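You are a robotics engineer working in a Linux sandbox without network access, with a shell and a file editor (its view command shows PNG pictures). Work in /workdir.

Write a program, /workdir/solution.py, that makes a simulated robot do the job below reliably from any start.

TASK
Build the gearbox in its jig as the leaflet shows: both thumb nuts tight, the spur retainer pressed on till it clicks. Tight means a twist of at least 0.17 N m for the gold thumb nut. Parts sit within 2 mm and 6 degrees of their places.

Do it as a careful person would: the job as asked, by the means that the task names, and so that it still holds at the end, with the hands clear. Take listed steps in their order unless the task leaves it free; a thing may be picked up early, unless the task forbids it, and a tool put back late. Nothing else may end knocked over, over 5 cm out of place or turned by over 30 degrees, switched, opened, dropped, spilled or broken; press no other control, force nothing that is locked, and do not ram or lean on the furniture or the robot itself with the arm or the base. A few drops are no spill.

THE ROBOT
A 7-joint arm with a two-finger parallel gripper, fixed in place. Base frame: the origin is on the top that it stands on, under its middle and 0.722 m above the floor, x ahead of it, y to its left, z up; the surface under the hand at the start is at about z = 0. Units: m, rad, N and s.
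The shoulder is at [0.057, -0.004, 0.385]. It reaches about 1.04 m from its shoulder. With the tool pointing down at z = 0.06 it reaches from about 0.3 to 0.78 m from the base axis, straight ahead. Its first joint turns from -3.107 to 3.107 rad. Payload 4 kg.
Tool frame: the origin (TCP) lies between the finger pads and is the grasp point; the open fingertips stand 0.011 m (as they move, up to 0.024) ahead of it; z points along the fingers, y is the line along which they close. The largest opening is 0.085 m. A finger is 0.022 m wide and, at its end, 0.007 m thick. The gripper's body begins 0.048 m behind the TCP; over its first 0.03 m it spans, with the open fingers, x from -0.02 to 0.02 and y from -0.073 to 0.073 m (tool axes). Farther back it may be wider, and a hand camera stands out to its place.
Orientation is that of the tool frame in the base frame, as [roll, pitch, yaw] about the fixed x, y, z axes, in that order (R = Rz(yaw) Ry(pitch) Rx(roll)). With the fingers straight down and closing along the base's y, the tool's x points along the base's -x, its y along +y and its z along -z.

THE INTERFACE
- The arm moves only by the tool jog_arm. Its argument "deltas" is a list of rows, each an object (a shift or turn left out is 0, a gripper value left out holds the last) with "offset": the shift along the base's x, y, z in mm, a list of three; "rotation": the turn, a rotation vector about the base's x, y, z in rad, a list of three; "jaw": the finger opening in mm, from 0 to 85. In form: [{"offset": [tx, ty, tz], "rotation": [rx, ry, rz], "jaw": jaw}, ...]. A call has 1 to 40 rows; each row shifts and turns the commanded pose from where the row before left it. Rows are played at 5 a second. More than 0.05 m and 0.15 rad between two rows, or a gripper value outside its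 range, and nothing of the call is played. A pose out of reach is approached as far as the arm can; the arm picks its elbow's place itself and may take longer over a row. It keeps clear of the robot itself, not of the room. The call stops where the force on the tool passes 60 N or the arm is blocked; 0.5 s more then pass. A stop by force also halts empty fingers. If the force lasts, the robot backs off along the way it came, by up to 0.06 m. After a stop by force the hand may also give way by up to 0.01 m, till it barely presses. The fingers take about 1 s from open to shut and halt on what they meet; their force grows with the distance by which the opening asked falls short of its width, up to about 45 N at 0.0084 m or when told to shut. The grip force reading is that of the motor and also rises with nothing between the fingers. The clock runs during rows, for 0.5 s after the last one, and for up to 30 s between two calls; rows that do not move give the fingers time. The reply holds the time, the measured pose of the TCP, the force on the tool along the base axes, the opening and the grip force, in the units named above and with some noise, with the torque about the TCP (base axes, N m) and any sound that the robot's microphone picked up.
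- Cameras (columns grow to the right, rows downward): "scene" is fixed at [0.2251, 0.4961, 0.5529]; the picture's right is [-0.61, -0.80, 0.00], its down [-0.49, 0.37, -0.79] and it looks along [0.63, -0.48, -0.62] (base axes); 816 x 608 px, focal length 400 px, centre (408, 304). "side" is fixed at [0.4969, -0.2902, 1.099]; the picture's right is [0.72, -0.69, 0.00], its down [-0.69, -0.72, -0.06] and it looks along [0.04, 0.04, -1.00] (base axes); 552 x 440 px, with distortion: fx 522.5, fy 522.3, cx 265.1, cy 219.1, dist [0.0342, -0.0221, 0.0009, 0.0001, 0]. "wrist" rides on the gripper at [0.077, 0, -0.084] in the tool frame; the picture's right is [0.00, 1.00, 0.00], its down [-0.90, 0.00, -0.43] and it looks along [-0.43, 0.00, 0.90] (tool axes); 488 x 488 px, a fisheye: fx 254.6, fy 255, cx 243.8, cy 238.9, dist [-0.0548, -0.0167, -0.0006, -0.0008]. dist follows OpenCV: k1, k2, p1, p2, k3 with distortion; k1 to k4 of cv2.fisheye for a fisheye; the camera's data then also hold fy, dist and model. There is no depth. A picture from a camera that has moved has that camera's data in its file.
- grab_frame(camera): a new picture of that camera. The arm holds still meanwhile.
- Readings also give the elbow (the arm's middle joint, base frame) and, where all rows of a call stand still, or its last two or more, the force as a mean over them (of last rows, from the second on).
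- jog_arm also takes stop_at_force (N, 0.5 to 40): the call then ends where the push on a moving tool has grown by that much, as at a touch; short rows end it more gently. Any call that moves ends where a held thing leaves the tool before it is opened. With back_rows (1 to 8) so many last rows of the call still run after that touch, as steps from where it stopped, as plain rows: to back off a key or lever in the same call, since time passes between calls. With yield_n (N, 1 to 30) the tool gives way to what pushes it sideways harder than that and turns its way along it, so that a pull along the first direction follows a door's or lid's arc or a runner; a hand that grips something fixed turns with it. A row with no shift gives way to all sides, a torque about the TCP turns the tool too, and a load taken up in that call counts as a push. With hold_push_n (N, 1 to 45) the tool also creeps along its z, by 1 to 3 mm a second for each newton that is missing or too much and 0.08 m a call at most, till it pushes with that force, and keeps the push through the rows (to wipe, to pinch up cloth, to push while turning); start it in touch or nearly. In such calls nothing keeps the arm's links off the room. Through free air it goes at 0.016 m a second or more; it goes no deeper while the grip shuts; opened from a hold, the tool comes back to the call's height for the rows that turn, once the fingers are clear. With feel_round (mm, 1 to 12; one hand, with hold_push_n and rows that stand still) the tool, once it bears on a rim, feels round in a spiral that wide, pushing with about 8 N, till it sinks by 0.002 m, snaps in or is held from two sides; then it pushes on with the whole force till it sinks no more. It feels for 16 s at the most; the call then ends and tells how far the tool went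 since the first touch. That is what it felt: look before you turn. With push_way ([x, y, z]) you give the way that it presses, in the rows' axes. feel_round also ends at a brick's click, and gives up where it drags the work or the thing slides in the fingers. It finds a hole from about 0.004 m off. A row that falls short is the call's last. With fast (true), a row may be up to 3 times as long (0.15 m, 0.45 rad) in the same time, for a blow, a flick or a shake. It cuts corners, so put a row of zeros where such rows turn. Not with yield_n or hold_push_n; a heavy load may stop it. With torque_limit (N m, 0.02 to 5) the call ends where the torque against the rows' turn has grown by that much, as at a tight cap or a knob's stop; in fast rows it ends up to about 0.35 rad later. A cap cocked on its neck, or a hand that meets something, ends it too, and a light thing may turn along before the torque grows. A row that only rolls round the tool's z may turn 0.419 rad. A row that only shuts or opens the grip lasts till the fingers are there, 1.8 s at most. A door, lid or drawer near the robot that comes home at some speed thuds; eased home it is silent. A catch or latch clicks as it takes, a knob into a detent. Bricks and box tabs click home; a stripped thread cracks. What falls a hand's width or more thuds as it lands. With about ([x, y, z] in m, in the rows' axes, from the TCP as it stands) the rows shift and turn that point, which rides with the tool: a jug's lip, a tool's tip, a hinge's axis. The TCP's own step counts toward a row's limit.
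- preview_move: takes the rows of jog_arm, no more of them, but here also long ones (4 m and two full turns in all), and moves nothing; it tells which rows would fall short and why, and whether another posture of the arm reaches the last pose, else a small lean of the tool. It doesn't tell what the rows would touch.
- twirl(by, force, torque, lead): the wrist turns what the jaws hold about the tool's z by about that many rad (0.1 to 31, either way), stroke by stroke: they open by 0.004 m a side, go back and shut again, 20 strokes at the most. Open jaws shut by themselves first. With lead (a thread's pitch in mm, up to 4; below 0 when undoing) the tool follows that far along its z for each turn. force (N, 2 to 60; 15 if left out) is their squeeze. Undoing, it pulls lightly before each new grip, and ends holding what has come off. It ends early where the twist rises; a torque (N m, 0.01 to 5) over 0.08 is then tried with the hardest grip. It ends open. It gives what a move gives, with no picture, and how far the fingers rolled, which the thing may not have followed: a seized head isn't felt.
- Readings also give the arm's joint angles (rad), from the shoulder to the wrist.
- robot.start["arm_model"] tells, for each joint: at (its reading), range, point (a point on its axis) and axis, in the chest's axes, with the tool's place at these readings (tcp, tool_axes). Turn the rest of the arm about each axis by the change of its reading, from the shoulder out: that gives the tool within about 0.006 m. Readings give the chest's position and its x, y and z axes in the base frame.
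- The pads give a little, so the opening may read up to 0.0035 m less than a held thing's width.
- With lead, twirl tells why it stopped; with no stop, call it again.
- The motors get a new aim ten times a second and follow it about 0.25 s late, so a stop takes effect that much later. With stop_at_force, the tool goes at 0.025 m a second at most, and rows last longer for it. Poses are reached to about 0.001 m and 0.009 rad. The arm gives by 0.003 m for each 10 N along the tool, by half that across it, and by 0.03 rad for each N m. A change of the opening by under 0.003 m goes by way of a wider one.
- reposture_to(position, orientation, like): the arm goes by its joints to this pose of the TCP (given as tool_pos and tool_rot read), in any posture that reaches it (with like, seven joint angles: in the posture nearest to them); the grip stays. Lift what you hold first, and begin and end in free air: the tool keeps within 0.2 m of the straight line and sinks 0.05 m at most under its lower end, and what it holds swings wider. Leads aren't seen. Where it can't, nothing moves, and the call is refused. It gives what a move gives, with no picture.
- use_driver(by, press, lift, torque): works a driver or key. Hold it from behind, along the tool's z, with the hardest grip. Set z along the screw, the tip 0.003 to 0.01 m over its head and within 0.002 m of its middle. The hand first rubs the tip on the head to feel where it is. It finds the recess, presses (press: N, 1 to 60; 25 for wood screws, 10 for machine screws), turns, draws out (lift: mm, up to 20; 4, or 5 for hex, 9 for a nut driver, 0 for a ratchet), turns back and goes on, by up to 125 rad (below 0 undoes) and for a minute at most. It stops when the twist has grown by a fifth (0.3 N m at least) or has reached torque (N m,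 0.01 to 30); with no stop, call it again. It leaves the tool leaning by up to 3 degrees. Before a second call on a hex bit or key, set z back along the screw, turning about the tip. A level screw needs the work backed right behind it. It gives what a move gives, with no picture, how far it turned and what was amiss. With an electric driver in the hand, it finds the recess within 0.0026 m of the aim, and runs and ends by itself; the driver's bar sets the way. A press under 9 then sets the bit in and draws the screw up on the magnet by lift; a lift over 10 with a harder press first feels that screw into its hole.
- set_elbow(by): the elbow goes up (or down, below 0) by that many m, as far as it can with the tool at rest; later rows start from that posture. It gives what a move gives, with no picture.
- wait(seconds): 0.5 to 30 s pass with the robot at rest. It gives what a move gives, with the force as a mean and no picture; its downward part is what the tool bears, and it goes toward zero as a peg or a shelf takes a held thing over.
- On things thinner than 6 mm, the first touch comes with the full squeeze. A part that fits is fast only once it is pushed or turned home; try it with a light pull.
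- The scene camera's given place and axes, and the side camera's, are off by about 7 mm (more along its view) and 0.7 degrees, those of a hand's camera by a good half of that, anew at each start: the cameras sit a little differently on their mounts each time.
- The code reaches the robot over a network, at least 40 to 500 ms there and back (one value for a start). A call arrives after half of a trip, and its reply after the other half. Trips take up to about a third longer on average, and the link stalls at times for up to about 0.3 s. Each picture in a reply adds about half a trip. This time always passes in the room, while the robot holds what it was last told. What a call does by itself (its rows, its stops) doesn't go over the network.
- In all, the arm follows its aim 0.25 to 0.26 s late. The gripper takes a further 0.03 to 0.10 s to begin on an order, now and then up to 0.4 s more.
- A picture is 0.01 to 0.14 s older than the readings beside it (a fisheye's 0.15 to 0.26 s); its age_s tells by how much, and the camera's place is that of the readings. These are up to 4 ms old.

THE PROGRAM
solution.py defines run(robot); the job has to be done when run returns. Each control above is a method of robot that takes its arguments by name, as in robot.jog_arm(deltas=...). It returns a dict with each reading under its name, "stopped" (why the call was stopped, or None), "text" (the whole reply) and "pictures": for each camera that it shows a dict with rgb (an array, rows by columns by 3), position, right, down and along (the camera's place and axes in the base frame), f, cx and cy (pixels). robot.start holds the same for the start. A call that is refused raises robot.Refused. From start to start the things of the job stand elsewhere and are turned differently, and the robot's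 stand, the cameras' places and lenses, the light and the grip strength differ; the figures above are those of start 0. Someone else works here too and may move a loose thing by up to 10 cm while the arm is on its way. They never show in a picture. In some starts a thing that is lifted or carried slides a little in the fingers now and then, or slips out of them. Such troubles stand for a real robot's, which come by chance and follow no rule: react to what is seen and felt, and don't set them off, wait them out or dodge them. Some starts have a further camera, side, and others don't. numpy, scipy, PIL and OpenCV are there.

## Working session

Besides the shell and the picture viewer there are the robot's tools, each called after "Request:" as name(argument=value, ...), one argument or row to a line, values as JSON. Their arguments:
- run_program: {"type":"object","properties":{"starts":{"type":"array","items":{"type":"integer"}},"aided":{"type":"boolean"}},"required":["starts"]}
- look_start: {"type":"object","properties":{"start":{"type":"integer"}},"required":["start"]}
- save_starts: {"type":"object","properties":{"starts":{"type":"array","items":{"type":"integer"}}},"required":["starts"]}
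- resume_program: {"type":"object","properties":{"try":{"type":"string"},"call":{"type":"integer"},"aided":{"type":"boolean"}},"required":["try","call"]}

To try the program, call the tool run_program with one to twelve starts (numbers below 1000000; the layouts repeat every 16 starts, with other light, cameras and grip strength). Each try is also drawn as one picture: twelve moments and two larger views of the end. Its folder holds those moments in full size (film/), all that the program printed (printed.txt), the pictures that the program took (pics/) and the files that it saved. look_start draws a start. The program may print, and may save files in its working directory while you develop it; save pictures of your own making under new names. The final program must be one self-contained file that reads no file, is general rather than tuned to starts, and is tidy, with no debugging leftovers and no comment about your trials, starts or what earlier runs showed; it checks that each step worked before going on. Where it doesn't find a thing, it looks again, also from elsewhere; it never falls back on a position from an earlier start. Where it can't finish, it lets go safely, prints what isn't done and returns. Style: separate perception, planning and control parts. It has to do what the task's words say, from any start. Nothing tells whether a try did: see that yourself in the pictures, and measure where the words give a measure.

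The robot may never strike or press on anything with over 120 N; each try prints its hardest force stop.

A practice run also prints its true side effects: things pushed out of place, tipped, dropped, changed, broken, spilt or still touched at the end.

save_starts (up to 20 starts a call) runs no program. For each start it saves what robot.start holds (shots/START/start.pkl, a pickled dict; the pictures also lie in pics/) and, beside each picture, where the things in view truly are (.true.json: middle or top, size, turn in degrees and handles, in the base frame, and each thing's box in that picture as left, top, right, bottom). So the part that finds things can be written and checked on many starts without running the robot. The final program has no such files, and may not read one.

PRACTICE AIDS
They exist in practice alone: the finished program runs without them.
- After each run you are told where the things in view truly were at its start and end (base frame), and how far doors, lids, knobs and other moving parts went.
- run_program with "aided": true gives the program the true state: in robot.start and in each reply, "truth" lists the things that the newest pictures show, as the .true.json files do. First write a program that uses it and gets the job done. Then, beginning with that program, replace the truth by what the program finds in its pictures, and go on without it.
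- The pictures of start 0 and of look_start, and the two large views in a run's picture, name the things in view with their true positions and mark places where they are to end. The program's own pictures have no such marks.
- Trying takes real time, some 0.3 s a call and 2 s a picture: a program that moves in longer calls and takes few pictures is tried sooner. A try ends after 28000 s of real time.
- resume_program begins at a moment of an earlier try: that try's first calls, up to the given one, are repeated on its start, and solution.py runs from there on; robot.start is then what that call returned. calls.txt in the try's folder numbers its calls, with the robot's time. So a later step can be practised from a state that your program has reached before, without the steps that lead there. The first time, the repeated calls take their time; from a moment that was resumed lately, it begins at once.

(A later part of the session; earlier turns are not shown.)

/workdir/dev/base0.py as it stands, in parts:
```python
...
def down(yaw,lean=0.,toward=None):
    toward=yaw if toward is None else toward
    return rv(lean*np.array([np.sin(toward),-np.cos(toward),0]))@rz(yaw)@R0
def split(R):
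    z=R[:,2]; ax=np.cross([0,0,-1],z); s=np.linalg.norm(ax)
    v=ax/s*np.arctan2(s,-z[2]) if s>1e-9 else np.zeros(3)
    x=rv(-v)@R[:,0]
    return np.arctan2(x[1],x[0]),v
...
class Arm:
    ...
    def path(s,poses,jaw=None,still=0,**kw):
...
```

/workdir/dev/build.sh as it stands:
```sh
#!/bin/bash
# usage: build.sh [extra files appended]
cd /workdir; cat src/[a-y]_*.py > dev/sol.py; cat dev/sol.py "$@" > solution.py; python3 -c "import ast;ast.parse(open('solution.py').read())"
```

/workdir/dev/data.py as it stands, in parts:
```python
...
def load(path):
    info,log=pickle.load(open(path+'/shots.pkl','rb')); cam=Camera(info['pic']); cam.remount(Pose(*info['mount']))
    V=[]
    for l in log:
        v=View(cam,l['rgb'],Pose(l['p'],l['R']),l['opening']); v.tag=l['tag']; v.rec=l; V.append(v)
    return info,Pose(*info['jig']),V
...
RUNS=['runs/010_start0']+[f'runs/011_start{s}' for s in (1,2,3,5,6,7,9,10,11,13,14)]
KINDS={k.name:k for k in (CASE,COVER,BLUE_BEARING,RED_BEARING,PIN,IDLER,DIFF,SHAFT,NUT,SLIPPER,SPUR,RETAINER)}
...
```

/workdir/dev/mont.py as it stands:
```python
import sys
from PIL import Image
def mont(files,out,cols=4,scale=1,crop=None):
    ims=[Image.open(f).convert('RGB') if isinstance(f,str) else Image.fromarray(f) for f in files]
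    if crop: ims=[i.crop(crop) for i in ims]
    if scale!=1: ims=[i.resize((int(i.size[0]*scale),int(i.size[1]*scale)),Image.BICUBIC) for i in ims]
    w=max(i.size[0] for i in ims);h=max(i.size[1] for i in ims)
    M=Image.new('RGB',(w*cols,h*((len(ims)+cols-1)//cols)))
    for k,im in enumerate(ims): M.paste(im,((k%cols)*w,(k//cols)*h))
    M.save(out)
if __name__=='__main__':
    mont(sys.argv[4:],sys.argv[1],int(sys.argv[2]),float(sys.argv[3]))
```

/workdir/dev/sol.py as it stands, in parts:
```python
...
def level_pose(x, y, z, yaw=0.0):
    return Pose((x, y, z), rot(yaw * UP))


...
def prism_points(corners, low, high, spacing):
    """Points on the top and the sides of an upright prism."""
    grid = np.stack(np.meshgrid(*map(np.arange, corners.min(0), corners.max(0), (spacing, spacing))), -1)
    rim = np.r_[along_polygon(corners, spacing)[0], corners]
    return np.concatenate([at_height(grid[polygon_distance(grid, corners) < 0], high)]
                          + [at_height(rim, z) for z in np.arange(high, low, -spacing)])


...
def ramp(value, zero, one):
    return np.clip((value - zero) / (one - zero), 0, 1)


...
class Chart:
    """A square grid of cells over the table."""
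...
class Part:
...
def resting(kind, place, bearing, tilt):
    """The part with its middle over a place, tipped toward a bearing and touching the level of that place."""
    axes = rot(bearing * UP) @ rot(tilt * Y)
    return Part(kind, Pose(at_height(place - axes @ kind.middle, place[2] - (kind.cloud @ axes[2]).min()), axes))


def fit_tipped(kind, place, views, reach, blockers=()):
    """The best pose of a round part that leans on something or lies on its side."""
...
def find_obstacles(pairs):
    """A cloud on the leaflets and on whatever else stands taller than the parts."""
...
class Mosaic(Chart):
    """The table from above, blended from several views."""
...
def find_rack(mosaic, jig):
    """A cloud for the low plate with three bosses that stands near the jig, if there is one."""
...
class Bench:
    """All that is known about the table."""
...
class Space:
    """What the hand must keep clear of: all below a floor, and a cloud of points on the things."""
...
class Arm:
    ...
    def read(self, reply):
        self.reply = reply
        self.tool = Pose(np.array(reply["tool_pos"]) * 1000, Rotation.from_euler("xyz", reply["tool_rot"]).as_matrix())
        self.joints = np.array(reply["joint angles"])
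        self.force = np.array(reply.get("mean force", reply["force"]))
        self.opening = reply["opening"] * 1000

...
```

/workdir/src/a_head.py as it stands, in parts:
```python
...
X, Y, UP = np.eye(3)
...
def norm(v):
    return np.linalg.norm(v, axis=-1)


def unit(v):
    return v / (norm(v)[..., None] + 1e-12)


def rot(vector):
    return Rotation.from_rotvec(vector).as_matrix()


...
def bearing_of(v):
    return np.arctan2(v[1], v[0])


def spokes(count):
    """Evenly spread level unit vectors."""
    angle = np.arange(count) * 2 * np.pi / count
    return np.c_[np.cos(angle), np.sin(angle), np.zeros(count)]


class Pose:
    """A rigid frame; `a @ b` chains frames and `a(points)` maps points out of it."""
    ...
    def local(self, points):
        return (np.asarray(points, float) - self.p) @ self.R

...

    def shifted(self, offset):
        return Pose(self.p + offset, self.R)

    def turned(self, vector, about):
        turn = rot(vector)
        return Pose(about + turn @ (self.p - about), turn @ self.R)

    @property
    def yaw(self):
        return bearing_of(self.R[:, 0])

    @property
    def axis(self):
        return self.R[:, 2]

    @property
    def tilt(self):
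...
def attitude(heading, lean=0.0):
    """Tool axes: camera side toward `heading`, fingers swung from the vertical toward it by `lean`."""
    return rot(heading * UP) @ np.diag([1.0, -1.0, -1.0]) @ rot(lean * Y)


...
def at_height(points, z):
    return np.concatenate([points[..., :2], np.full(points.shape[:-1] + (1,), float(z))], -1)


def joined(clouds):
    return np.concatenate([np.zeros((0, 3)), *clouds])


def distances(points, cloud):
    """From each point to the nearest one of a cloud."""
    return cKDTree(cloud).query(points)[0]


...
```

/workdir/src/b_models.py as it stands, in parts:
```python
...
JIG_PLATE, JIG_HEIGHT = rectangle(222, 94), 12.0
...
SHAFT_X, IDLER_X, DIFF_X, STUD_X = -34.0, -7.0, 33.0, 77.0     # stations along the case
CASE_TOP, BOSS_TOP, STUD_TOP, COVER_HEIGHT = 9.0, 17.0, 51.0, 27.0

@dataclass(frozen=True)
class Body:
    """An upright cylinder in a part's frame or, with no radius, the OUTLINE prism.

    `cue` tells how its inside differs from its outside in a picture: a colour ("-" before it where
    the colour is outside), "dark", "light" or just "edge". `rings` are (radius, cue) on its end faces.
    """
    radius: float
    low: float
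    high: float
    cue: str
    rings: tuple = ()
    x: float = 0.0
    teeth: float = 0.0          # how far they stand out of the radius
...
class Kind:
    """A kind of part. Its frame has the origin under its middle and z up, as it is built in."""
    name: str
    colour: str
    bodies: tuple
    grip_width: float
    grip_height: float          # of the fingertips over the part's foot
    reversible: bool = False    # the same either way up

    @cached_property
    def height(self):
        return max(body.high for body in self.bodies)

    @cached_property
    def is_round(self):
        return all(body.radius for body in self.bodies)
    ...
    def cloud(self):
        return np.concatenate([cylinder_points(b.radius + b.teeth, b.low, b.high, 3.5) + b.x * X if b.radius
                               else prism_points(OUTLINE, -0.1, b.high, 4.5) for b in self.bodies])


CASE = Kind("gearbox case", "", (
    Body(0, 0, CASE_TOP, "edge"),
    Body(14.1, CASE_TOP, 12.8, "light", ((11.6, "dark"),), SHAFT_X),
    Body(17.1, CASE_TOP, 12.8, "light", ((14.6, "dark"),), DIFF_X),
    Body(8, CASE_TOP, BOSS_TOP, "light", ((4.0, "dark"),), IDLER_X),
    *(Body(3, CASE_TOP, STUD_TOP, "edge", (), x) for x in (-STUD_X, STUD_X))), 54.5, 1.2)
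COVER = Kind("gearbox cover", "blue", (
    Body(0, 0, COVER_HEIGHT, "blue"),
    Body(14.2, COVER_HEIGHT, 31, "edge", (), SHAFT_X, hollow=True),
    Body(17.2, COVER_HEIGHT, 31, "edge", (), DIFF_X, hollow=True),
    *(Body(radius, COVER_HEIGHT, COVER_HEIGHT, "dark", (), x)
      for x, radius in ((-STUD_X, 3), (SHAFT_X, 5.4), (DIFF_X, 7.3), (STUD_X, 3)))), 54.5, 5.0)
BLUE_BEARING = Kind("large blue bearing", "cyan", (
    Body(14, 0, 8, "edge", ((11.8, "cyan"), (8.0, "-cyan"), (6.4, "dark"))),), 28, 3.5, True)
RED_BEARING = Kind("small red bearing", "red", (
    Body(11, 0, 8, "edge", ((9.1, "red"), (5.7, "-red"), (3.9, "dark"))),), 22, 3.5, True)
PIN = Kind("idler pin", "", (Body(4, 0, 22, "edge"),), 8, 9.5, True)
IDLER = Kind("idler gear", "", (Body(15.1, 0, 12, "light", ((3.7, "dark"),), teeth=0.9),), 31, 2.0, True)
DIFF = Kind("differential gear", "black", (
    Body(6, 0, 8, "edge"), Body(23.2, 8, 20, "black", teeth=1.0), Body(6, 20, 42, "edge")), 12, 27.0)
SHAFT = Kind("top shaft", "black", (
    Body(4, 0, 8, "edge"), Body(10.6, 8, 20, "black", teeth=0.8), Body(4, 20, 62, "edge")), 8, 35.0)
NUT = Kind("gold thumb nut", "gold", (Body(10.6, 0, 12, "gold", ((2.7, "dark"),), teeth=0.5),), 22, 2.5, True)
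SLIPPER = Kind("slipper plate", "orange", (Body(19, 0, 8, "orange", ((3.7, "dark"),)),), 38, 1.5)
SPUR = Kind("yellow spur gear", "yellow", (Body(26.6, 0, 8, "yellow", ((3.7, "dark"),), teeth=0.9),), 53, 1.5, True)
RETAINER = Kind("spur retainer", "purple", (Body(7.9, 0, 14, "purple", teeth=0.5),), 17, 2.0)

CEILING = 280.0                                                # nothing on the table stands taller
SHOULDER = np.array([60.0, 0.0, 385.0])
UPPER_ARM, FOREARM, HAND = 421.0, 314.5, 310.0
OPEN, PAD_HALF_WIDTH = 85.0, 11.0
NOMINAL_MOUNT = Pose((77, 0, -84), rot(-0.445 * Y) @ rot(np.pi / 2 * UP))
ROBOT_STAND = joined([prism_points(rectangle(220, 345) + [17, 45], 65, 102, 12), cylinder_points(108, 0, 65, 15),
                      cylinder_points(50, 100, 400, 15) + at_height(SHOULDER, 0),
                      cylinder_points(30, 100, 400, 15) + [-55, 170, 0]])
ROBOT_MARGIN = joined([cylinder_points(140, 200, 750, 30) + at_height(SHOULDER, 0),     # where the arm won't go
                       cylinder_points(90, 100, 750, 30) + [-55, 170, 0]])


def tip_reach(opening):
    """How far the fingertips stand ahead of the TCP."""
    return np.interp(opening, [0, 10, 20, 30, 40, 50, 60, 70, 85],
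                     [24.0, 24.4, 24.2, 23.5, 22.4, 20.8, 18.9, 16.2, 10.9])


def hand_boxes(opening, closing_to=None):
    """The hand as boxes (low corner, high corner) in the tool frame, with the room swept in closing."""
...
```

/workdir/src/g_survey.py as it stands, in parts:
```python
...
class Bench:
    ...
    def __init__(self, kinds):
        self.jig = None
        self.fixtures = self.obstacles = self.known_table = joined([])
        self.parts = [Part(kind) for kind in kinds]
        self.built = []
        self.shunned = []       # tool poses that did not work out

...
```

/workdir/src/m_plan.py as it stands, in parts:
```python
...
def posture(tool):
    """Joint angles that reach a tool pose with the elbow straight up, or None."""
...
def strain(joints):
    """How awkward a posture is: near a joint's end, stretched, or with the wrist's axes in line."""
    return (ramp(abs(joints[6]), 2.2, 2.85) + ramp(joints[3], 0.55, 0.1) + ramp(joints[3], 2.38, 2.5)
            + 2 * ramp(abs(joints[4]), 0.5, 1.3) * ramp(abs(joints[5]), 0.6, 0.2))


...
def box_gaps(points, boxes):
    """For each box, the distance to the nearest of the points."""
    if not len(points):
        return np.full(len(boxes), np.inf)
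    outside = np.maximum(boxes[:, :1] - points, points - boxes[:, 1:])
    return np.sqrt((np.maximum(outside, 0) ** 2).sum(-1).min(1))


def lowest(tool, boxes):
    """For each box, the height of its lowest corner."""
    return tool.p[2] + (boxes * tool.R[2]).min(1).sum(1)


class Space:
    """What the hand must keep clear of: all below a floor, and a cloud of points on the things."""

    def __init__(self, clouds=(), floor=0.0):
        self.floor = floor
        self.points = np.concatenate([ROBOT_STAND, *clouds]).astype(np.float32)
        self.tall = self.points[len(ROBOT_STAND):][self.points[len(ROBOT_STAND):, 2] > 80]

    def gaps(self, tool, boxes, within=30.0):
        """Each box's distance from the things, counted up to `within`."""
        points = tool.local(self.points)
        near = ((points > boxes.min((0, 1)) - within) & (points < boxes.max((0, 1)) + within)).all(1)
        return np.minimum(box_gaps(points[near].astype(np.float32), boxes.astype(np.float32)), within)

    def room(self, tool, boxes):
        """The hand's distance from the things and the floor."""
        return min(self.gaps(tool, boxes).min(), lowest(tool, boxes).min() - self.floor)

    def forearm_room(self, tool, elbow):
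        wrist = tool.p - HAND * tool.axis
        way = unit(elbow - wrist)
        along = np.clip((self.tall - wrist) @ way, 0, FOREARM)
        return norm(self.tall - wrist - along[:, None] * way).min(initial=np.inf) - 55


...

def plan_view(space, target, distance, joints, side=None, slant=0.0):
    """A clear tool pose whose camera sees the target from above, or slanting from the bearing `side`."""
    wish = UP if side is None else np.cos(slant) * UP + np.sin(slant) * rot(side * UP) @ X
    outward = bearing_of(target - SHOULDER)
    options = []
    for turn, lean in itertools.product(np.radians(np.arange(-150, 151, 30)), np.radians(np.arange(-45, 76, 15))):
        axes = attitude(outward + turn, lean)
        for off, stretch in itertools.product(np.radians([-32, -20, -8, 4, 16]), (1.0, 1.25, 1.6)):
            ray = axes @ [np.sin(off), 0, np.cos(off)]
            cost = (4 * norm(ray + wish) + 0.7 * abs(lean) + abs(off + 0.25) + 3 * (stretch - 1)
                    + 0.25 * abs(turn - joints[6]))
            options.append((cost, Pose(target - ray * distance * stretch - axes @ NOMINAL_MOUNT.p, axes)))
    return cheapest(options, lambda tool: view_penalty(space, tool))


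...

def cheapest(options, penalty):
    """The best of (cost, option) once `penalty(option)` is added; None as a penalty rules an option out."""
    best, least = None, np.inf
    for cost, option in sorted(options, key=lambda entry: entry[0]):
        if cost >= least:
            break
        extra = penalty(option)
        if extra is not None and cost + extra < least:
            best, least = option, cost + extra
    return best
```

View /workdir/tmp/m.png

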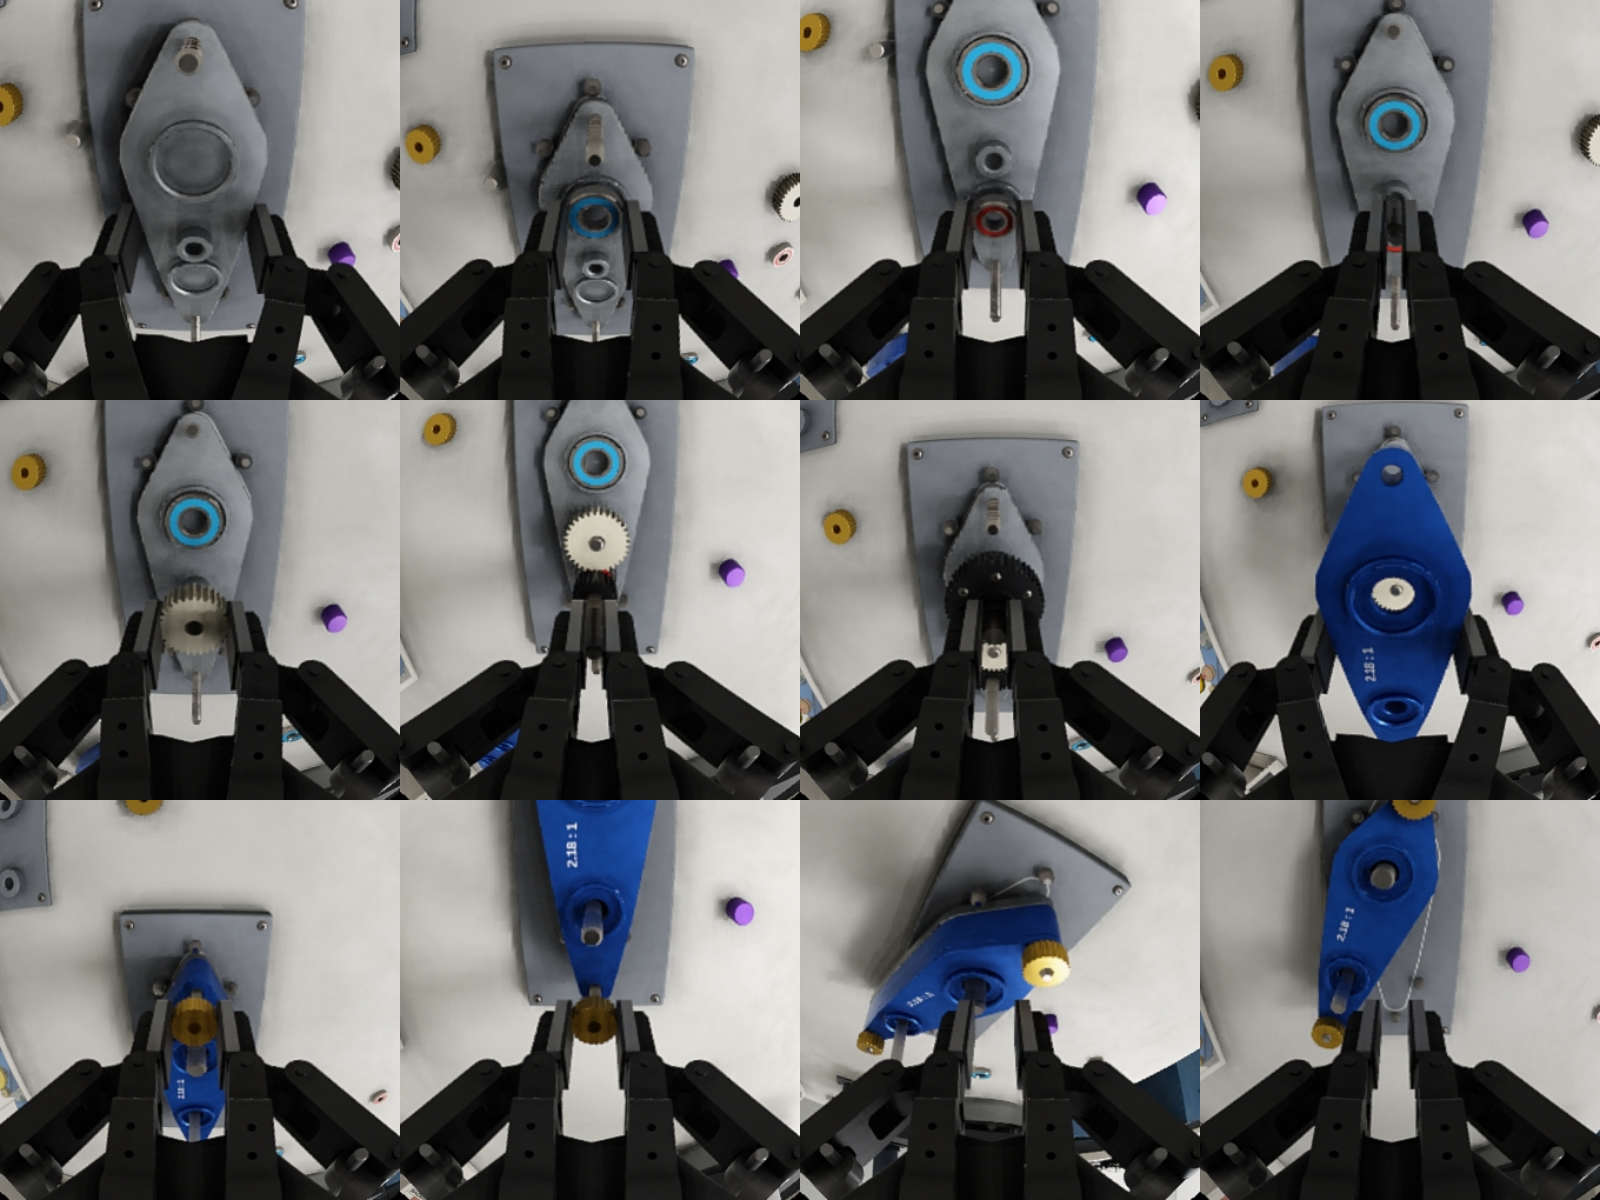

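```bash
cd /workdir && python3 - <<'E'
import re
p='src/b_models.py'; s=open(p).read()
s=s.replace('''@dataclass(frozen=True)
class Kind:''','''@dataclass(frozen=True)
class Hold:
    """A place for the fingers: two upright lines on a part, `width` apart, from `low` to `high`."""
    width: float
    low: float
    high: float
    tips: tuple                 # heights for the fingertips over the part's foot, the best first
    x: float = 0.0
    sides: int = 1              # from how many sides a part that isn't round can be taken here


@dataclass(frozen=True, eq=False)
class Kind:''')
s=s.replace('''    grip_width: float
    grip_height: float          # of the fingertips over the part's foot
''','''    holds: tuple
''')
a=s.index('CASE = Kind('); b=s.index('CEILING =')
s=s[:a]+'''CASE = Kind("gearbox case", "", (
    Body(0, 0, CASE_TOP, "edge"),
    Body(14.1, CASE_TOP, 12.8, "light", ((11.6, "dark"),), SHAFT_X),
    Body(17.1, CASE_TOP, 12.8, "light", ((14.6, "dark"),), DIFF_X),
    Body(8, CASE_TOP, BOSS_TOP, "light", ((4.0, "dark"),), IDLER_X),
    *(Body(3, CASE_TOP, STUD_TOP, "edge", (), x) for x in (-STUD_X, STUD_X))),
    (Hold(16, CASE_TOP, BOSS_TOP, (10.2,), IDLER_X, 24), Hold(59, 0, CASE_TOP, (1.5,), 31, 2)))
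COVER = Kind("gearbox cover", "blue", (
    Body(0, 0, COVER_HEIGHT, "blue"),
    Body(14.2, COVER_HEIGHT, 31, "edge", (), SHAFT_X, hollow=True),
    Body(17.2, COVER_HEIGHT, 31, "edge", (), DIFF_X, hollow=True),
    *(Body(radius, COVER_HEIGHT, COVER_HEIGHT, "dark", (), x)
      for x, radius in ((-STUD_X, 3), (SHAFT_X, 5.4), (DIFF_X, 7.3), (STUD_X, 3)))),
    (Hold(59, 0, COVER_HEIGHT, (5, 15), 31, 2),))
BLUE_BEARING = Kind("large blue bearing", "cyan", (
    Body(14, 0, 8, "edge", ((11.8, "cyan"), (8.0, "-cyan"), (6.4, "dark"))),), (Hold(28, 0, 8, (3.6, 1.5)),), True)
RED_BEARING = Kind("small red bearing", "red", (
    Body(11, 0, 8, "edge", ((9.1, "red"), (5.7, "-red"), (3.9, "dark"))),), (Hold(22, 0, 8, (3.6, 1.5)),), True)
PIN = Kind("idler pin", "", (Body(4, 0, 22, "edge"),), (Hold(8, 0, 22, (9.5, 14, 1.5)),), True)
IDLER = Kind("idler gear", "", (
    Body(15.1, 0, 12, "light", ((3.7, "dark"),), teeth=0.9),), (Hold(31, 0, 12, (2, 7)),), True)
DIFF = Kind("differential gear", "black", (
    Body(6, 0, 8, "edge"), Body(23.2, 8, 20, "black", teeth=1.0), Body(6, 20, 42, "edge")),
    (Hold(12, 20, 42, (24,)), Hold(47, 8, 20, (6,))))
SHAFT = Kind("top shaft", "black", (
    Body(4, 0, 8, "edge"), Body(10.6, 8, 20, "black", teeth=0.8), Body(4, 20, 62, "edge")),
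    (Hold(8, 20, 62, (35, 24, 48)),))
NUT = Kind("gold thumb nut", "gold", (
    Body(10.6, 0, 12, "gold", ((2.7, "dark"),), teeth=0.5),), (Hold(22, 0, 12, (3,)),), True)
SLIPPER = Kind("slipper plate", "orange", (Body(19, 0, 8, "orange", ((3.7, "dark"),)),), (Hold(38, 0, 8, (1.5,)),))
SPUR = Kind("yellow spur gear", "yellow", (
    Body(26.6, 0, 8, "yellow", ((3.7, "dark"),), teeth=0.9),), (Hold(53, 0, 8, (1.5,)),), True)
RETAINER = Kind("spur retainer", "purple", (Body(7.9, 0, 14, "purple", teeth=0.5),), (Hold(16.5, 0, 14, (3,)),))


@dataclass(frozen=True, eq=False)
class Step:
    """A part's place: its station along the case and the height of its foot over the jig."""
    kind: Kind
    x: float
    z: float
    entry: float                # how far over its place it first meets other parts
    hosts: tuple = ()           # the earlier steps whose parts centre it, from the top down


STEPS = (Step(CASE, 0, 0, 9),
         Step(BLUE_BEARING, DIFF_X, 9, 4, (0,)), Step(RED_BEARING, SHAFT_X, 9, 4, (0,)),
         Step(PIN, IDLER_X, 9, 8, (0,)), Step(IDLER, IDLER_X, 17, 14, (0,)),
         Step(DIFF, DIFF_X, 9, 12, (1,)), Step(SHAFT, SHAFT_X, 9, 12, (2,)),
         Step(COVER, 0, 9, 62, (0,)),
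         Step(NUT, STUD_X, 36, 15, (7,)), Step(NUT, -STUD_X, 36, 15, (7,)),
         Step(BLUE_BEARING, DIFF_X, 36, 15, (5, 7)), Step(RED_BEARING, SHAFT_X, 36, 35, (6, 7)),
         Step(SLIPPER, SHAFT_X, 44, 27, (11,)), Step(SPUR, SHAFT_X, 52, 19, (12,)),
         Step(RETAINER, SHAFT_X, 60, 11, (13,)))

'''+s[b:]
open(p,'w').write(s)

p='src/m_plan.py'; s=open(p).read()
a=s.index('class Space:'); b=s.index('    def gaps(')
s=s[:a]+'''class Space:
    """What the hand must keep clear of: all below a floor, a cloud on the things, and poses that failed."""

    def __init__(self, cloud, floor=0.0, shunned=()):
        self.floor, self.shunned = floor, shunned
        self.points = joined([ROBOT_STAND, ROBOT_MARGIN, cloud]).astype(np.float32)
        self.tall = cloud[cloud[:, 2] > 80]

    def effort(self, tool):
        """The strain of reaching a pose; infinite where the arm can't or shouldn't."""
        joints = posture(tool)
        if joints is None or any(tool.is_near(other, 12, 0.15) for other in self.shunned):
            return np.inf
        elbow = SHOULDER + rot(joints[0] * UP) @ rot(joints[1] * Y) @ UP * UPPER_ARM
        return strain(joints) if self.forearm_room(tool, elbow) > 15 else np.inf

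'''+s[b:]
a=s.index('def plan_view(')
s=s[:a]+'''def cheapest(options, penalty):
    """The least of (cost, option) once `penalty(option)` is added to each cost."""
    least, best = np.inf, None
    for cost, option in sorted(options, key=lambda entry: entry[0]):
        if cost >= least:
            break
        cost += penalty(option)
        if cost < least:
            least, best = cost, option
    return least, best


def view_penalty(space, tool):
    effort = space.effort(tool)
    return effort if effort < np.inf and space.room(tool, hand_boxes(OPEN)) >= 15 else np.inf


def plan_view(space, target, distance, roll, side=0.0, slant=0.0):
    """A clear tool pose whose camera sees the target from above, or slanting from the bearing `side`."""
    wish = np.cos(slant) * UP + np.sin(slant) * rot(side * UP) @ X
    outward = bearing_of(target - SHOULDER)
    options = []
    for turn, lean in itertools.product(np.radians(np.arange(-150, 151, 30)), np.radians(np.arange(-45, 76, 15))):
        axes = attitude(outward + turn, lean)
        for off, stretch in itertools.product(np.radians([-30, -15, 0, 15]), (1.0, 1.25, 1.6)):
            ray = axes @ [np.sin(off), 0, np.cos(off)]
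            cost = (4 * norm(ray + wish) + 0.7 * abs(lean) + abs(off + 0.26) + 3 * (stretch - 1)
                    + 0.25 * abs(turn - roll))
            options.append((cost, Pose(target - ray * distance * stretch - axes @ NOMINAL_MOUNT.p, axes)))
    return cheapest(options, lambda tool: view_penalty(space, tool))[1]


'''
open(p,'w').write(s)

p='src/a_head.py'; s=open(p).read()
s=s.replace('''    @property
    def yaw(self):''','''    def angle_to(self, other):
        return np.arccos(np.clip(((self.R * other.R).sum() - 1) / 2, -1, 1))

    def is_near(self, other, distance, angle):
        return norm(self.p - other.p) < distance and self.angle_to(other) < angle

    @property
    def yaw(self):''')
open(p,'w').write(s)
E
cat > src/n_grasp.py <<'E'
# ======================================================================================
# Planning: grips and places
# ======================================================================================

STANDOFF = 45.0                 # the straight last stretch to a grip
SPARE_OPENING = 10.0


@dataclass(frozen=True, eq=False)
class Grip:
    hold: Hold
    pose: Pose                  # of the tool in the part's frame

    @property
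    def lean(self):
        return np.pi - self.pose.tilt

    @property
    def pinch(self):
        """The middle between the fingertips, in the tool frame."""
        return (tip_reach(self.hold.width) - 4) * UP


def contact_length(grip):
    """How much of the hold's line lies on a finger's pad."""
    hold = grip.hold
    x, _, z = grip.pose.local(np.arange(hold.low, hold.high, 0.25)[:, None] * UP + hold.x * X).T
    return 0.25 * np.sum((abs(x) < PAD_HALF_WIDTH) & (abs(z - tip_reach(hold.width) + 18) < 18))


@lru_cache
def grips(kind):
    """All ways to take hold of a kind of part, as (cost, grip)."""
    found = []
    leans = np.radians(np.r_[-140:141:10, -65, 65] if kind.is_round else np.r_[-60:61:10, -65, 65])
    for hold_rank, hold in enumerate(kind.holds):
        boxes = hand_boxes(hold.width + SPARE_OPENING, hold.width + 4)
        for (rank, tip), lean, offset, side in itertools.product(enumerate(hold.tips), leans, (0, -5, 5, -9, 9),
                                                                 spokes(hold.sides)):
            height = tip + PAD_HALF_WIDTH * abs(np.sin(lean)) + offset * np.sin(lean) + 2 * np.cos(lean)
            anchor = np.array([hold.x, 0, height if abs(lean) < 1.3 else (hold.low + hold.high) / 2])
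            axes = attitude(bearing_of(side), lean)
            grip = Grip(hold, Pose(anchor - axes @ [offset, 0, tip_reach(hold.width) - 2], axes))
            contact = contact_length(grip)
            if contact >= 3.5 and box_gaps(grip.pose.local(kind.cloud), boxes).min() > 0.3:
                found.append((1.5 * hold_rank + 0.6 * rank + 2.5 * abs(lean) + 0.08 * abs(offset)
                              + 2 * ramp(contact, 8, 3) + abs(side[1]), grip))
    return found


def spins(pose, count=24):
    """A pose turned about its own axis, beginning in the plane of its tilt or, if level, of the arm."""
    sideways = unit(np.cross(UP, pose.axis if 0.05 < pose.tilt < 3.09 else pose.p - SHOULDER))
    ahead = unit(np.cross(sideways, pose.axis))
    axes = np.c_[ahead, np.cross(pose.axis, ahead), pose.axis]
    return [Pose(pose.p, axes @ rot(bearing_of(way) * UP)) for way in spokes(count)]


def equals(kind, pose):
    """The poses in which a part takes up the same room."""
    return spins(pose) if kind.is_round else [pose]


def grip_penalty(space, tool, hold, way_out):
    """How tight it is for the hand to grip or let go at a pose, and to come and go along `way_out`."""
    boxes = hand_boxes(hold.width + SPARE_OPENING, hold.width)
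    needed = np.r_[1.5, 2.0, 4.0, 1.5, 2.0, 4.0, [6.0] * 6]
    if (lowest(tool, boxes) < needed - 0.8).any():
        return np.inf
    penalty = max(space.effort(tool), space.effort(tool.shifted(STANDOFF * way_out)))
    for out in (0, 0.4 * STANDOFF, STANDOFF):
        if penalty < np.inf:
            spare = space.gaps(tool.shifted(out * way_out), boxes, 20.0) - needed
            penalty += 0.2 * ramp(spare, 10, 0).sum() if spare.min() >= 0 else np.inf
    return penalty


def plan_handhold(space, poses, grip, tool, taking):
    """Of a part's possible poses, the easiest for taking or leaving it with a grip, as (cost, pose)."""
    def penalty(pose):
        hand = pose @ grip.pose
        return grip_penalty(space, hand if taking else hand.shifted(2.5 * UP), grip.hold, -hand.axis if taking else UP)

    return cheapest([(0.25 * tool.angle_to(pose @ grip.pose), pose) for pose in poses], penalty)


def plan_grip(space, part, goals, tool, most_lean=np.pi):
    """The best (grip, tool pose) for taking a part so that it can be left in one of the goal poses, or None."""
    sources, chosen = equals(part.kind, part.pose), {}
    if part.kind.reversible and part.pose.tilt > 1:
        sources += spins(part.pose @ Pose(part.kind.height * UP, rot(np.pi * X)))

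    def penalty(grip):
        cost, chosen[grip] = plan_handhold(space, sources, grip, tool, True)
        if cost < np.inf:
            cost += plan_handhold(space, goals, grip, chosen[grip] @ grip.pose, False)[0]
        return 0.4 * cost

    grip = cheapest([option for option in grips(part.kind) if option[1].lean <= most_lean], penalty)[1]
    return grip and (grip, chosen[grip] @ grip.pose)


def free_spots(bench, part, count=2):
    """Places on the bare table, within easy reach, where a part can be set down."""
    spots = bench.bare_table
    room = distances(spots, at_height(joined([bench.cloud(part), ROBOT_STAND]), 0)) - part.kind.radius
    cost = (4 * ramp(room, 70, 10) + 3 * ramp(abs(norm(spots - at_height(SHOULDER, 0)) - 450), 80, 200)
            + norm(spots - part.middle) / 500 + np.where(room > 10, 0, np.inf))
    found = []
    while len(found) < count and cost.min(initial=np.inf) < np.inf:
        found.append(spots[cost.argmin()])
        cost[norm(spots - found[-1]) < 80] = np.inf
    return found


def resting_places(bench, part):
    """Sets of poses for setting a part down: upright, and failing that on its side."""
    spots = free_spots(bench, part)
    yield [pose for spot in spots for pose in spins(Pose(spot), 12)]
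    if part.kind.is_round:
        yield [pose for spot in spots for way in spokes(12)
               for pose in spins(resting(part.kind, spot, bearing_of(way), part.kind.lying_tilt).pose, 2)]


def load_boxes(kind, grip):
    """A held part as boxes in the tool frame."""
    points = grip.pose.local(kind.cloud)
    cells = np.floor(points[:, 0] / 30 + 0.5) * 100 + np.floor(points[:, 2] / 30 + 0.5)
    return [[points[cells == cell].min(0), points[cells == cell].max(0)] for cell in np.unique(cells)]


E
sed -i 's/self.known_table/self.bare_table/; /self.shunned = \[\]/d' src/g_survey.py
dev/build.sh; ls shots/0 shots/0/pics; python3 - <<'E'
import json,glob
for s in (0,5):
    T={}
    for f in glob.glob(f'/workdir/shots/{s}/pics/*.true.json')+glob.glob(f'/workdir/shots/{s+16}/pics/*.true.json'):
        J=json.load(open(f))
        for t in (J if isinstance(J,list) else J['things']):
            T[(t['name'],tuple(t.get('centre',t.get('top',[]))))]=t
    for k,t in T.items(): print(s,k,t['size'],t.get('yaw'),t.get('tilt'))
E
```

```text
shots/0:
pics
start.pkl

shots/0/pics:
000_scene.json
000_scene.png
000_scene.true.json
000_side.json
000_side.png
000_side.true.json
000_wrist.json
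000_wrist.png
000_wrist.true.json
0 ('gearbox case', (0.661, -0.125, 0.026)) [0.172, 0.059, 0.051] -28.0 0
0 ('small red bearing', (0.529, -0.005, 0.004)) [0.022, 0.022, 0.008] -92.0 0
0 ('large blue bearing', (0.34, -0.088, 0.004)) [0.028, 0.028, 0.008] 179.0 0
0 ('small red bearing', (0.347, -0.026, 0.004)) [0.022, 0.022, 0.008] -150.0 0
0 ('large blue bearing', (0.495, -0.24, 0.004)) [0.028, 0.028, 0.008] 83.0 0
0 ('idler pin', (0.583, -0.036, 0.011)) [0.008, 0.008, 0.022] -126.0 0
0 ('top shaft', (0.72, -0.465, 0.031)) [0.021, 0.021, 0.062] -32.0 0
0 ('differential gear', (0.716, -0.358, 0.021)) [0.047, 0.047, 0.042] -55.0 0
0 ('idler gear', (0.617, -0.43, 0.006)) [0.031, 0.031, 0.012] 4.0 0
0 ('gearbox cover', (0.447, 0.082, 0.016)) [0.172, 0.059, 0.031] -50.0 0
0 ('slipper plate', (0.591, -0.317, 0.004)) [0.038, 0.038, 0.008] -59.0 0
0 ('yellow spur gear', (0.749, -0.269, 0.004)) [0.053, 0.053, 0.008] 108.0 0
0 ('gold thumb nut', (0.553, -0.442, 0.006)) [0.022, 0.022, 0.012] -175.0 0
0 ('gold thumb nut', (0.991, -0.21, 0.006)) [0.022, 0.022, 0.012] 83.0 0
0 ('spur retainer', (0.423, -0.093, 0.007)) [0.017, 0.017, 0.014] -64.0 0
0 ('gearbox leaflet', (0.802, 0.038, 0.133)) [0.42, 0.193, 0.265] -39.0 0
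5 ('gearbox case', (0.724, -0.12, 0.026)) [0.172, 0.059, 0.051] -41.0 0
5 ('small red bearing', (0.342, -0.196, 0.004)) [0.022, 0.022, 0.008] -129.0 0
5 ('large blue bearing', (0.52, 0.117, 0.004)) [0.028, 0.028, 0.008] -146.0 0
5 ('small red bearing', (0.54, -0.258, 0.004)) [0.022, 0.022, 0.008] -40.0 0
5 ('large blue bearing', (0.372, -0.327, 0.004)) [0.028, 0.028, 0.008] -112.0 0
5 ('idler pin', (0.494, -0.233, 0.011)) [0.008, 0.008, 0.022] -106.0 0
5 ('top shaft', (0.509, -0.315, 0.031)) [0.021, 0.021, 0.062] 123.0 0
5 ('differential gear', (0.799, -0.28, 0.021)) [0.047, 0.047, 0.042] -72.0 0
5 ('idler gear', (0.58, -0.44, 0.006)) [0.031, 0.031, 0.012] 119.0 0
5 ('gearbox cover', (0.455, -0.01, 0.016)) [0.172, 0.059, 0.031] 108.0 0
5 ('slipper plate', (0.789, -0.553, 0.004)) [0.038, 0.038, 0.008] 102.0 0
5 ('yellow spur gear', (0.745, -0.424, 0.004)) [0.053, 0.053, 0.008] -16.0 0
5 ('gold thumb nut', (0.683, -0.532, 0.006)) [0.022, 0.022, 0.012] -121.0 0
5 ('gold thumb nut', (0.573, -0.366, 0.006)) [0.022, 0.022, 0.012] 90.0 0
5 ('spur retainer', (0.455, -0.28, 0.007)) [0.017, 0.017, 0.014] 150.0 0
5 ('new rotor', (0.354, 0.163, 0.057)) [0.02, 0.02, 0.104] -45.0 0
```

```bash
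cd /workdir && cat > tmp/mkworld.py <<'E'
import sys; sys.path.insert(0,'dev')
from data import *
W={}
for r in RUNS:
    info,jig,V=load(r)
    pairs=[(v,V[i+1]) for i,v in enumerate(V) if v.tag=='survey']; S=[v for v in V if v.tag in('survey','cal')]
    ob=find_obstacles(pairs); M=Mosaic(S,ob,jig.p,500); fx=joined([find_rack(M,jig),jig(prism_points(JIG_PLATE,-12,0,4))])
    B=Bench(()); B.obstacles=ob; B.fixtures=fx
    parts=[]
    T={}
    for v in V:
        if v.tag in('survey','pair'):
            for t in v.rec['truth'] or []:
                if t['name'] in KINDS: T[(t['name'],tuple(t['centre']))]=t
    for t in T.values():
        k=KINDS[t['name']]; c=np.array(t['centre'])*1000
        if t['tilt']>3:
            P=fit_tipped(k,at_height(c,0),[v for v in V if v.tag in('near '+k.name,'slant '+k.name)],20).pose
        else: P=level_pose(c[0],c[1],0,np.radians(t['yaw']))
        parts.append((k.name,P.p,P.R))
    W[int(r.split('start')[1])]=dict(jig=(jig.p,jig.R),ob=ob,fx=fx,parts=parts); print(r,len(parts))
pickle.dump(W,open('tmp/worlds.pkl','wb'))
E
python3 tmp/mkworld.py
cat > tmp/t11.py <<'E'
import sys; sys.path.insert(0,'dev')
from data import *
from scipy.spatial import Delaunay
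W=pickle.load(open('tmp/worlds.pkl','rb'))
t0=time.time(); print([len(grips(k)) for k in KINDS.values()],time.time()-t0)
for s,w in W.items():
    B=Bench(()); B.obstacles=w['ob']; B.fixtures=w['fx']; jig=Pose(*w['jig'])
    B.parts=[Part(KINDS[n],Pose(p,R)) for n,p,R in w['parts']]
    g=Chart(jig.p,500,12).xy.reshape(-1,2); B.bare_table=at_height(g[Delaunay(np.array([p.pose.p[:2] for p in B.parts]+[[0,0]])).find_simplex(g)>=0],0)
    out=[]; todo=list(B.parts); tool=Pose(jig.p+100*UP,attitude(bearing_of(jig.p-SHOULDER))); T0=time.time()
    for st in STEPS:
        c=[p for p in todo if p.kind is st.kind]
        if not c: out.append('missing '+st.kind.name); continue
        part=min(c,key=lambda p:norm(p.pose.p-jig.p)); todo.remove(part); t0=time.time()
        seat=jig@Pose((st.x,0,st.z)); sp=Space(B.cloud(part)); how='seat'
        r=plan_grip(sp,part,equals(st.kind,seat),tool,0.01 if st.kind is NUT else .8) if part.pose.tilt<.05 else None
        for i,goals in enumerate(resting_places(B,part)):
            if r: break
            r=plan_grip(sp,part,goals,tool); how='stage%d'%i
        if not r: out.append('FAIL %s r%.0f'%(st.kind.name,norm(part.pose.p)))
        else:
            g,pick=r; tip=lowest(g.pose,hand_boxes(g.hold.width))[0]
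            if how!='seat' or g.lean>.01 or g.hold is not st.kind.holds[0] or abs(tip-g.hold.tips[0])>.1 or time.time()-t0>2:
                out.append('%s %s r%.0f lean%.0f/%.0f w%d tip%.1f c%.1f %.1fs'%(st.kind.name,how,norm(part.pose.p),np.degrees(g.lean),np.degrees(np.pi-pick.tilt)*np.sign(pick.R[2,0]),g.hold.width,tip,contact_length(g),time.time()-t0))
        part.pose=seat
    print(s,'%.0fs'%(time.time()-T0),' | '.join(out))
E
python3 tmp/t11.py
```

```text
runs/010_start0 15
runs/011_start1 15
runs/011_start2 15
runs/011_start3 15
runs/011_start5 15
runs/011_start6 15
runs/011_start7 15
runs/011_start9 15
runs/011_start10 15
runs/011_start11 15
runs/011_start13 15
runs/011_start14 15
[324, 228, 204, 204, 403, 220, 240, 388, 121, 111, 111, 133] 2.137249231338501
0 2s differential gear seat r801 lean10/10 w12 tip24.0 c16.0 0.0s | top shaft seat r857 lean20/20 w8 tip35.0 c23.2 0.1s | gearbox cover seat r454 lean0/0 w59 tip15.0 c11.8 0.1s | FAIL gold thumb nut r1013
1 3s idler pin seat r514 lean0/0 w8 tip14.0 c7.8 0.7s | differential gear seat r770 lean10/10 w12 tip24.0 c16.0 0.0s | small red bearing seat r276 lean10/-10 w22 tip3.6 c4.0 0.9s | yellow spur gear seat r849 lean20/20 w53 tip1.5 c6.0 0.1s | spur retainer seat r255 lean40/-40 w16 tip3.0 c8.0 0.6s
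2 2s differential gear seat r928 lean30/30 w12 tip24.0 c13.0 0.1s | top shaft seat r820 lean10/10 w8 tip35.0 c25.0 0.1s | gold thumb nut stage0 r801 lean10/10 w22 tip3.0 c7.0 0.2s | slipper plate stage0 r1002 lean50/50 w38 tip1.5 c6.2 0.1s
3 2s idler gear seat r759 lean10/10 w31 tip2.0 c8.0 0.2s | differential gear stage0 r667 lean0/-24 w12 tip24.0 c17.8 0.0s | top shaft seat r883 lean30/30 w8 tip35.0 c22.0 0.1s | yellow spur gear seat r810 lean20/20 w53 tip1.5 c6.0 0.1s
5 2s differential gear seat r847 lean10/10 w12 tip24.0 c16.0 0.0s | gearbox cover seat r455 lean0/0 w59 tip15.0 c11.8 0.2s | gold thumb nut stage0 r866 lean20/20 w22 tip3.0 c8.5 0.1s | slipper plate seat r963 lean40/40 w38 tip1.5 c6.2 0.1s | yellow spur gear seat r857 lean20/20 w53 tip1.5 c6.0 0.1s
6 3s idler pin seat r861 lean30/30 w8 tip9.5 c7.5 0.4s | idler gear seat r819 lean20/20 w31 tip2.0 c8.0 0.1s | differential gear seat r870 lean40/40 w12 tip24.0 c12.0 0.2s | gearbox cover seat r321 lean10/-10 w59 tip5.0 c20.0 0.1s | slipper plate seat r787 lean10/10 w38 tip1.5 c4.5 0.1s
7 3s top shaft seat r799 lean10/10 w8 tip35.0 c25.0 0.0s | FAIL gearbox cover r528 | yellow spur gear seat r875 lean20/20 w53 tip1.5 c6.0 0.1s
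9 5s idler pin seat r286 lean10/-10 w8 tip9.5 c10.5 0.1s | idler gear seat r186 lean30/-30 w31 tip2.0 c7.5 0.4s | differential gear seat r311 lean10/-10 w12 tip24.0 c16.0 0.1s | top shaft stage1 r360 lean100/-16 w8 tip29.0 c22.2 1.7s | gold thumb nut stage0 r178 lean30/-30 w22 tip3.0 c8.5 0.1s | large blue bearing seat r256 lean20/-20 w28 tip3.6 c3.8 1.1s | slipper plate seat r233 lean20/-20 w38 tip1.5 c6.0 0.1s | yellow spur gear seat r259 lean10/-10 w53 tip1.5 c4.5 0.1s
10 2s idler gear seat r259 lean10/-10 w31 tip2.0 c8.0 0.1s | differential gear seat r283 lean10/-10 w12 tip24.0 c16.0 0.0s | gold thumb nut stage0 r298 lean10/-10 w22 tip3.0 c7.0 0.1s
11 2s idler pin seat r942 lean30/30 w8 tip9.5 c7.5 0.2s | idler gear seat r983 lean40/40 w31 tip2.0 c9.8 0.1s | differential gear stage0 r775 lean20/11 w12 tip24.0 c14.2 0.1s | gold thumb nut stage0 r865 lean20/20 w22 tip3.0 c8.5 0.1s | slipper plate seat r942 lean40/40 w38 tip1.5 c6.2 0.1s | yellow spur gear seat r859 lean20/20 w53 tip1.5 c6.0 0.1s
13 2s idler gear seat r259 lean10/-10 w31 tip2.0 c8.0 0.2s | differential gear seat r216 lean20/-20 w12 tip24.0 c14.2 0.1s | gold thumb nut stage0 r211 lean20/-20 w22 tip3.0 c8.5 0.1s
14 2s differential gear seat r852 lean20/20 w12 tip24.0 c14.2 0.1s | slipper plate seat r938 lean40/40 w38 tip1.5 c6.2 0.1s | yellow spur gear seat r822 lean10/10 w53 tip1.5 c4.5 0.1s
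```

```bash
cd /workdir && cat > tmp/t12.py <<'E'
import sys; sys.path.insert(0,'dev')
from data import *
W=pickle.load(open('tmp/worlds.pkl','rb'))
ims=[]
for s,name,far in ((0,'gold thumb nut',1),(7,'gearbox cover',1),(9,'top shaft',1)):
    w=W[s]; B=Bench(()); B.obstacles=w['ob']; B.fixtures=w['fx']; jig=Pose(*w['jig'])
    B.parts=[Part(KINDS[n],Pose(p,R)) for n,p,R in w['parts']]
    part=max([p for p in B.parts if p.kind.name==name],key=lambda p:norm(p.pose.p))
    im=np.full((500,500,3),255,np.uint8); C=joined([B.cloud(),ROBOT_STAND]); C=C[np.argsort(C[:,2])]
    for q in C:
        u=(250-(q[1]-part.pose.p[1])*1.2,250-(q[0]-part.pose.p[0])*1.2); cv2.circle(im,(int(u[0]),int(u[1])),1,(int(min(255,q[2]*4)),int(min(200,q[2]*.7)),120),-1)
    ims.append(im); print(s,part.pose.p,np.degrees(part.pose.tilt),part.pose.axis)
mont(ims,'tmp/m.png',3)
E
python3 tmp/t12.py
```

```text
0 [ 991. -210.    0.] 0.0 [0. 0. 1.]
7 [248. 466.   0.] 0.0 [0. 0. 1.]
9 [359.63 -14.93  12.  ] 93.61861642916138 [-0.99 -0.14 -0.06]
```

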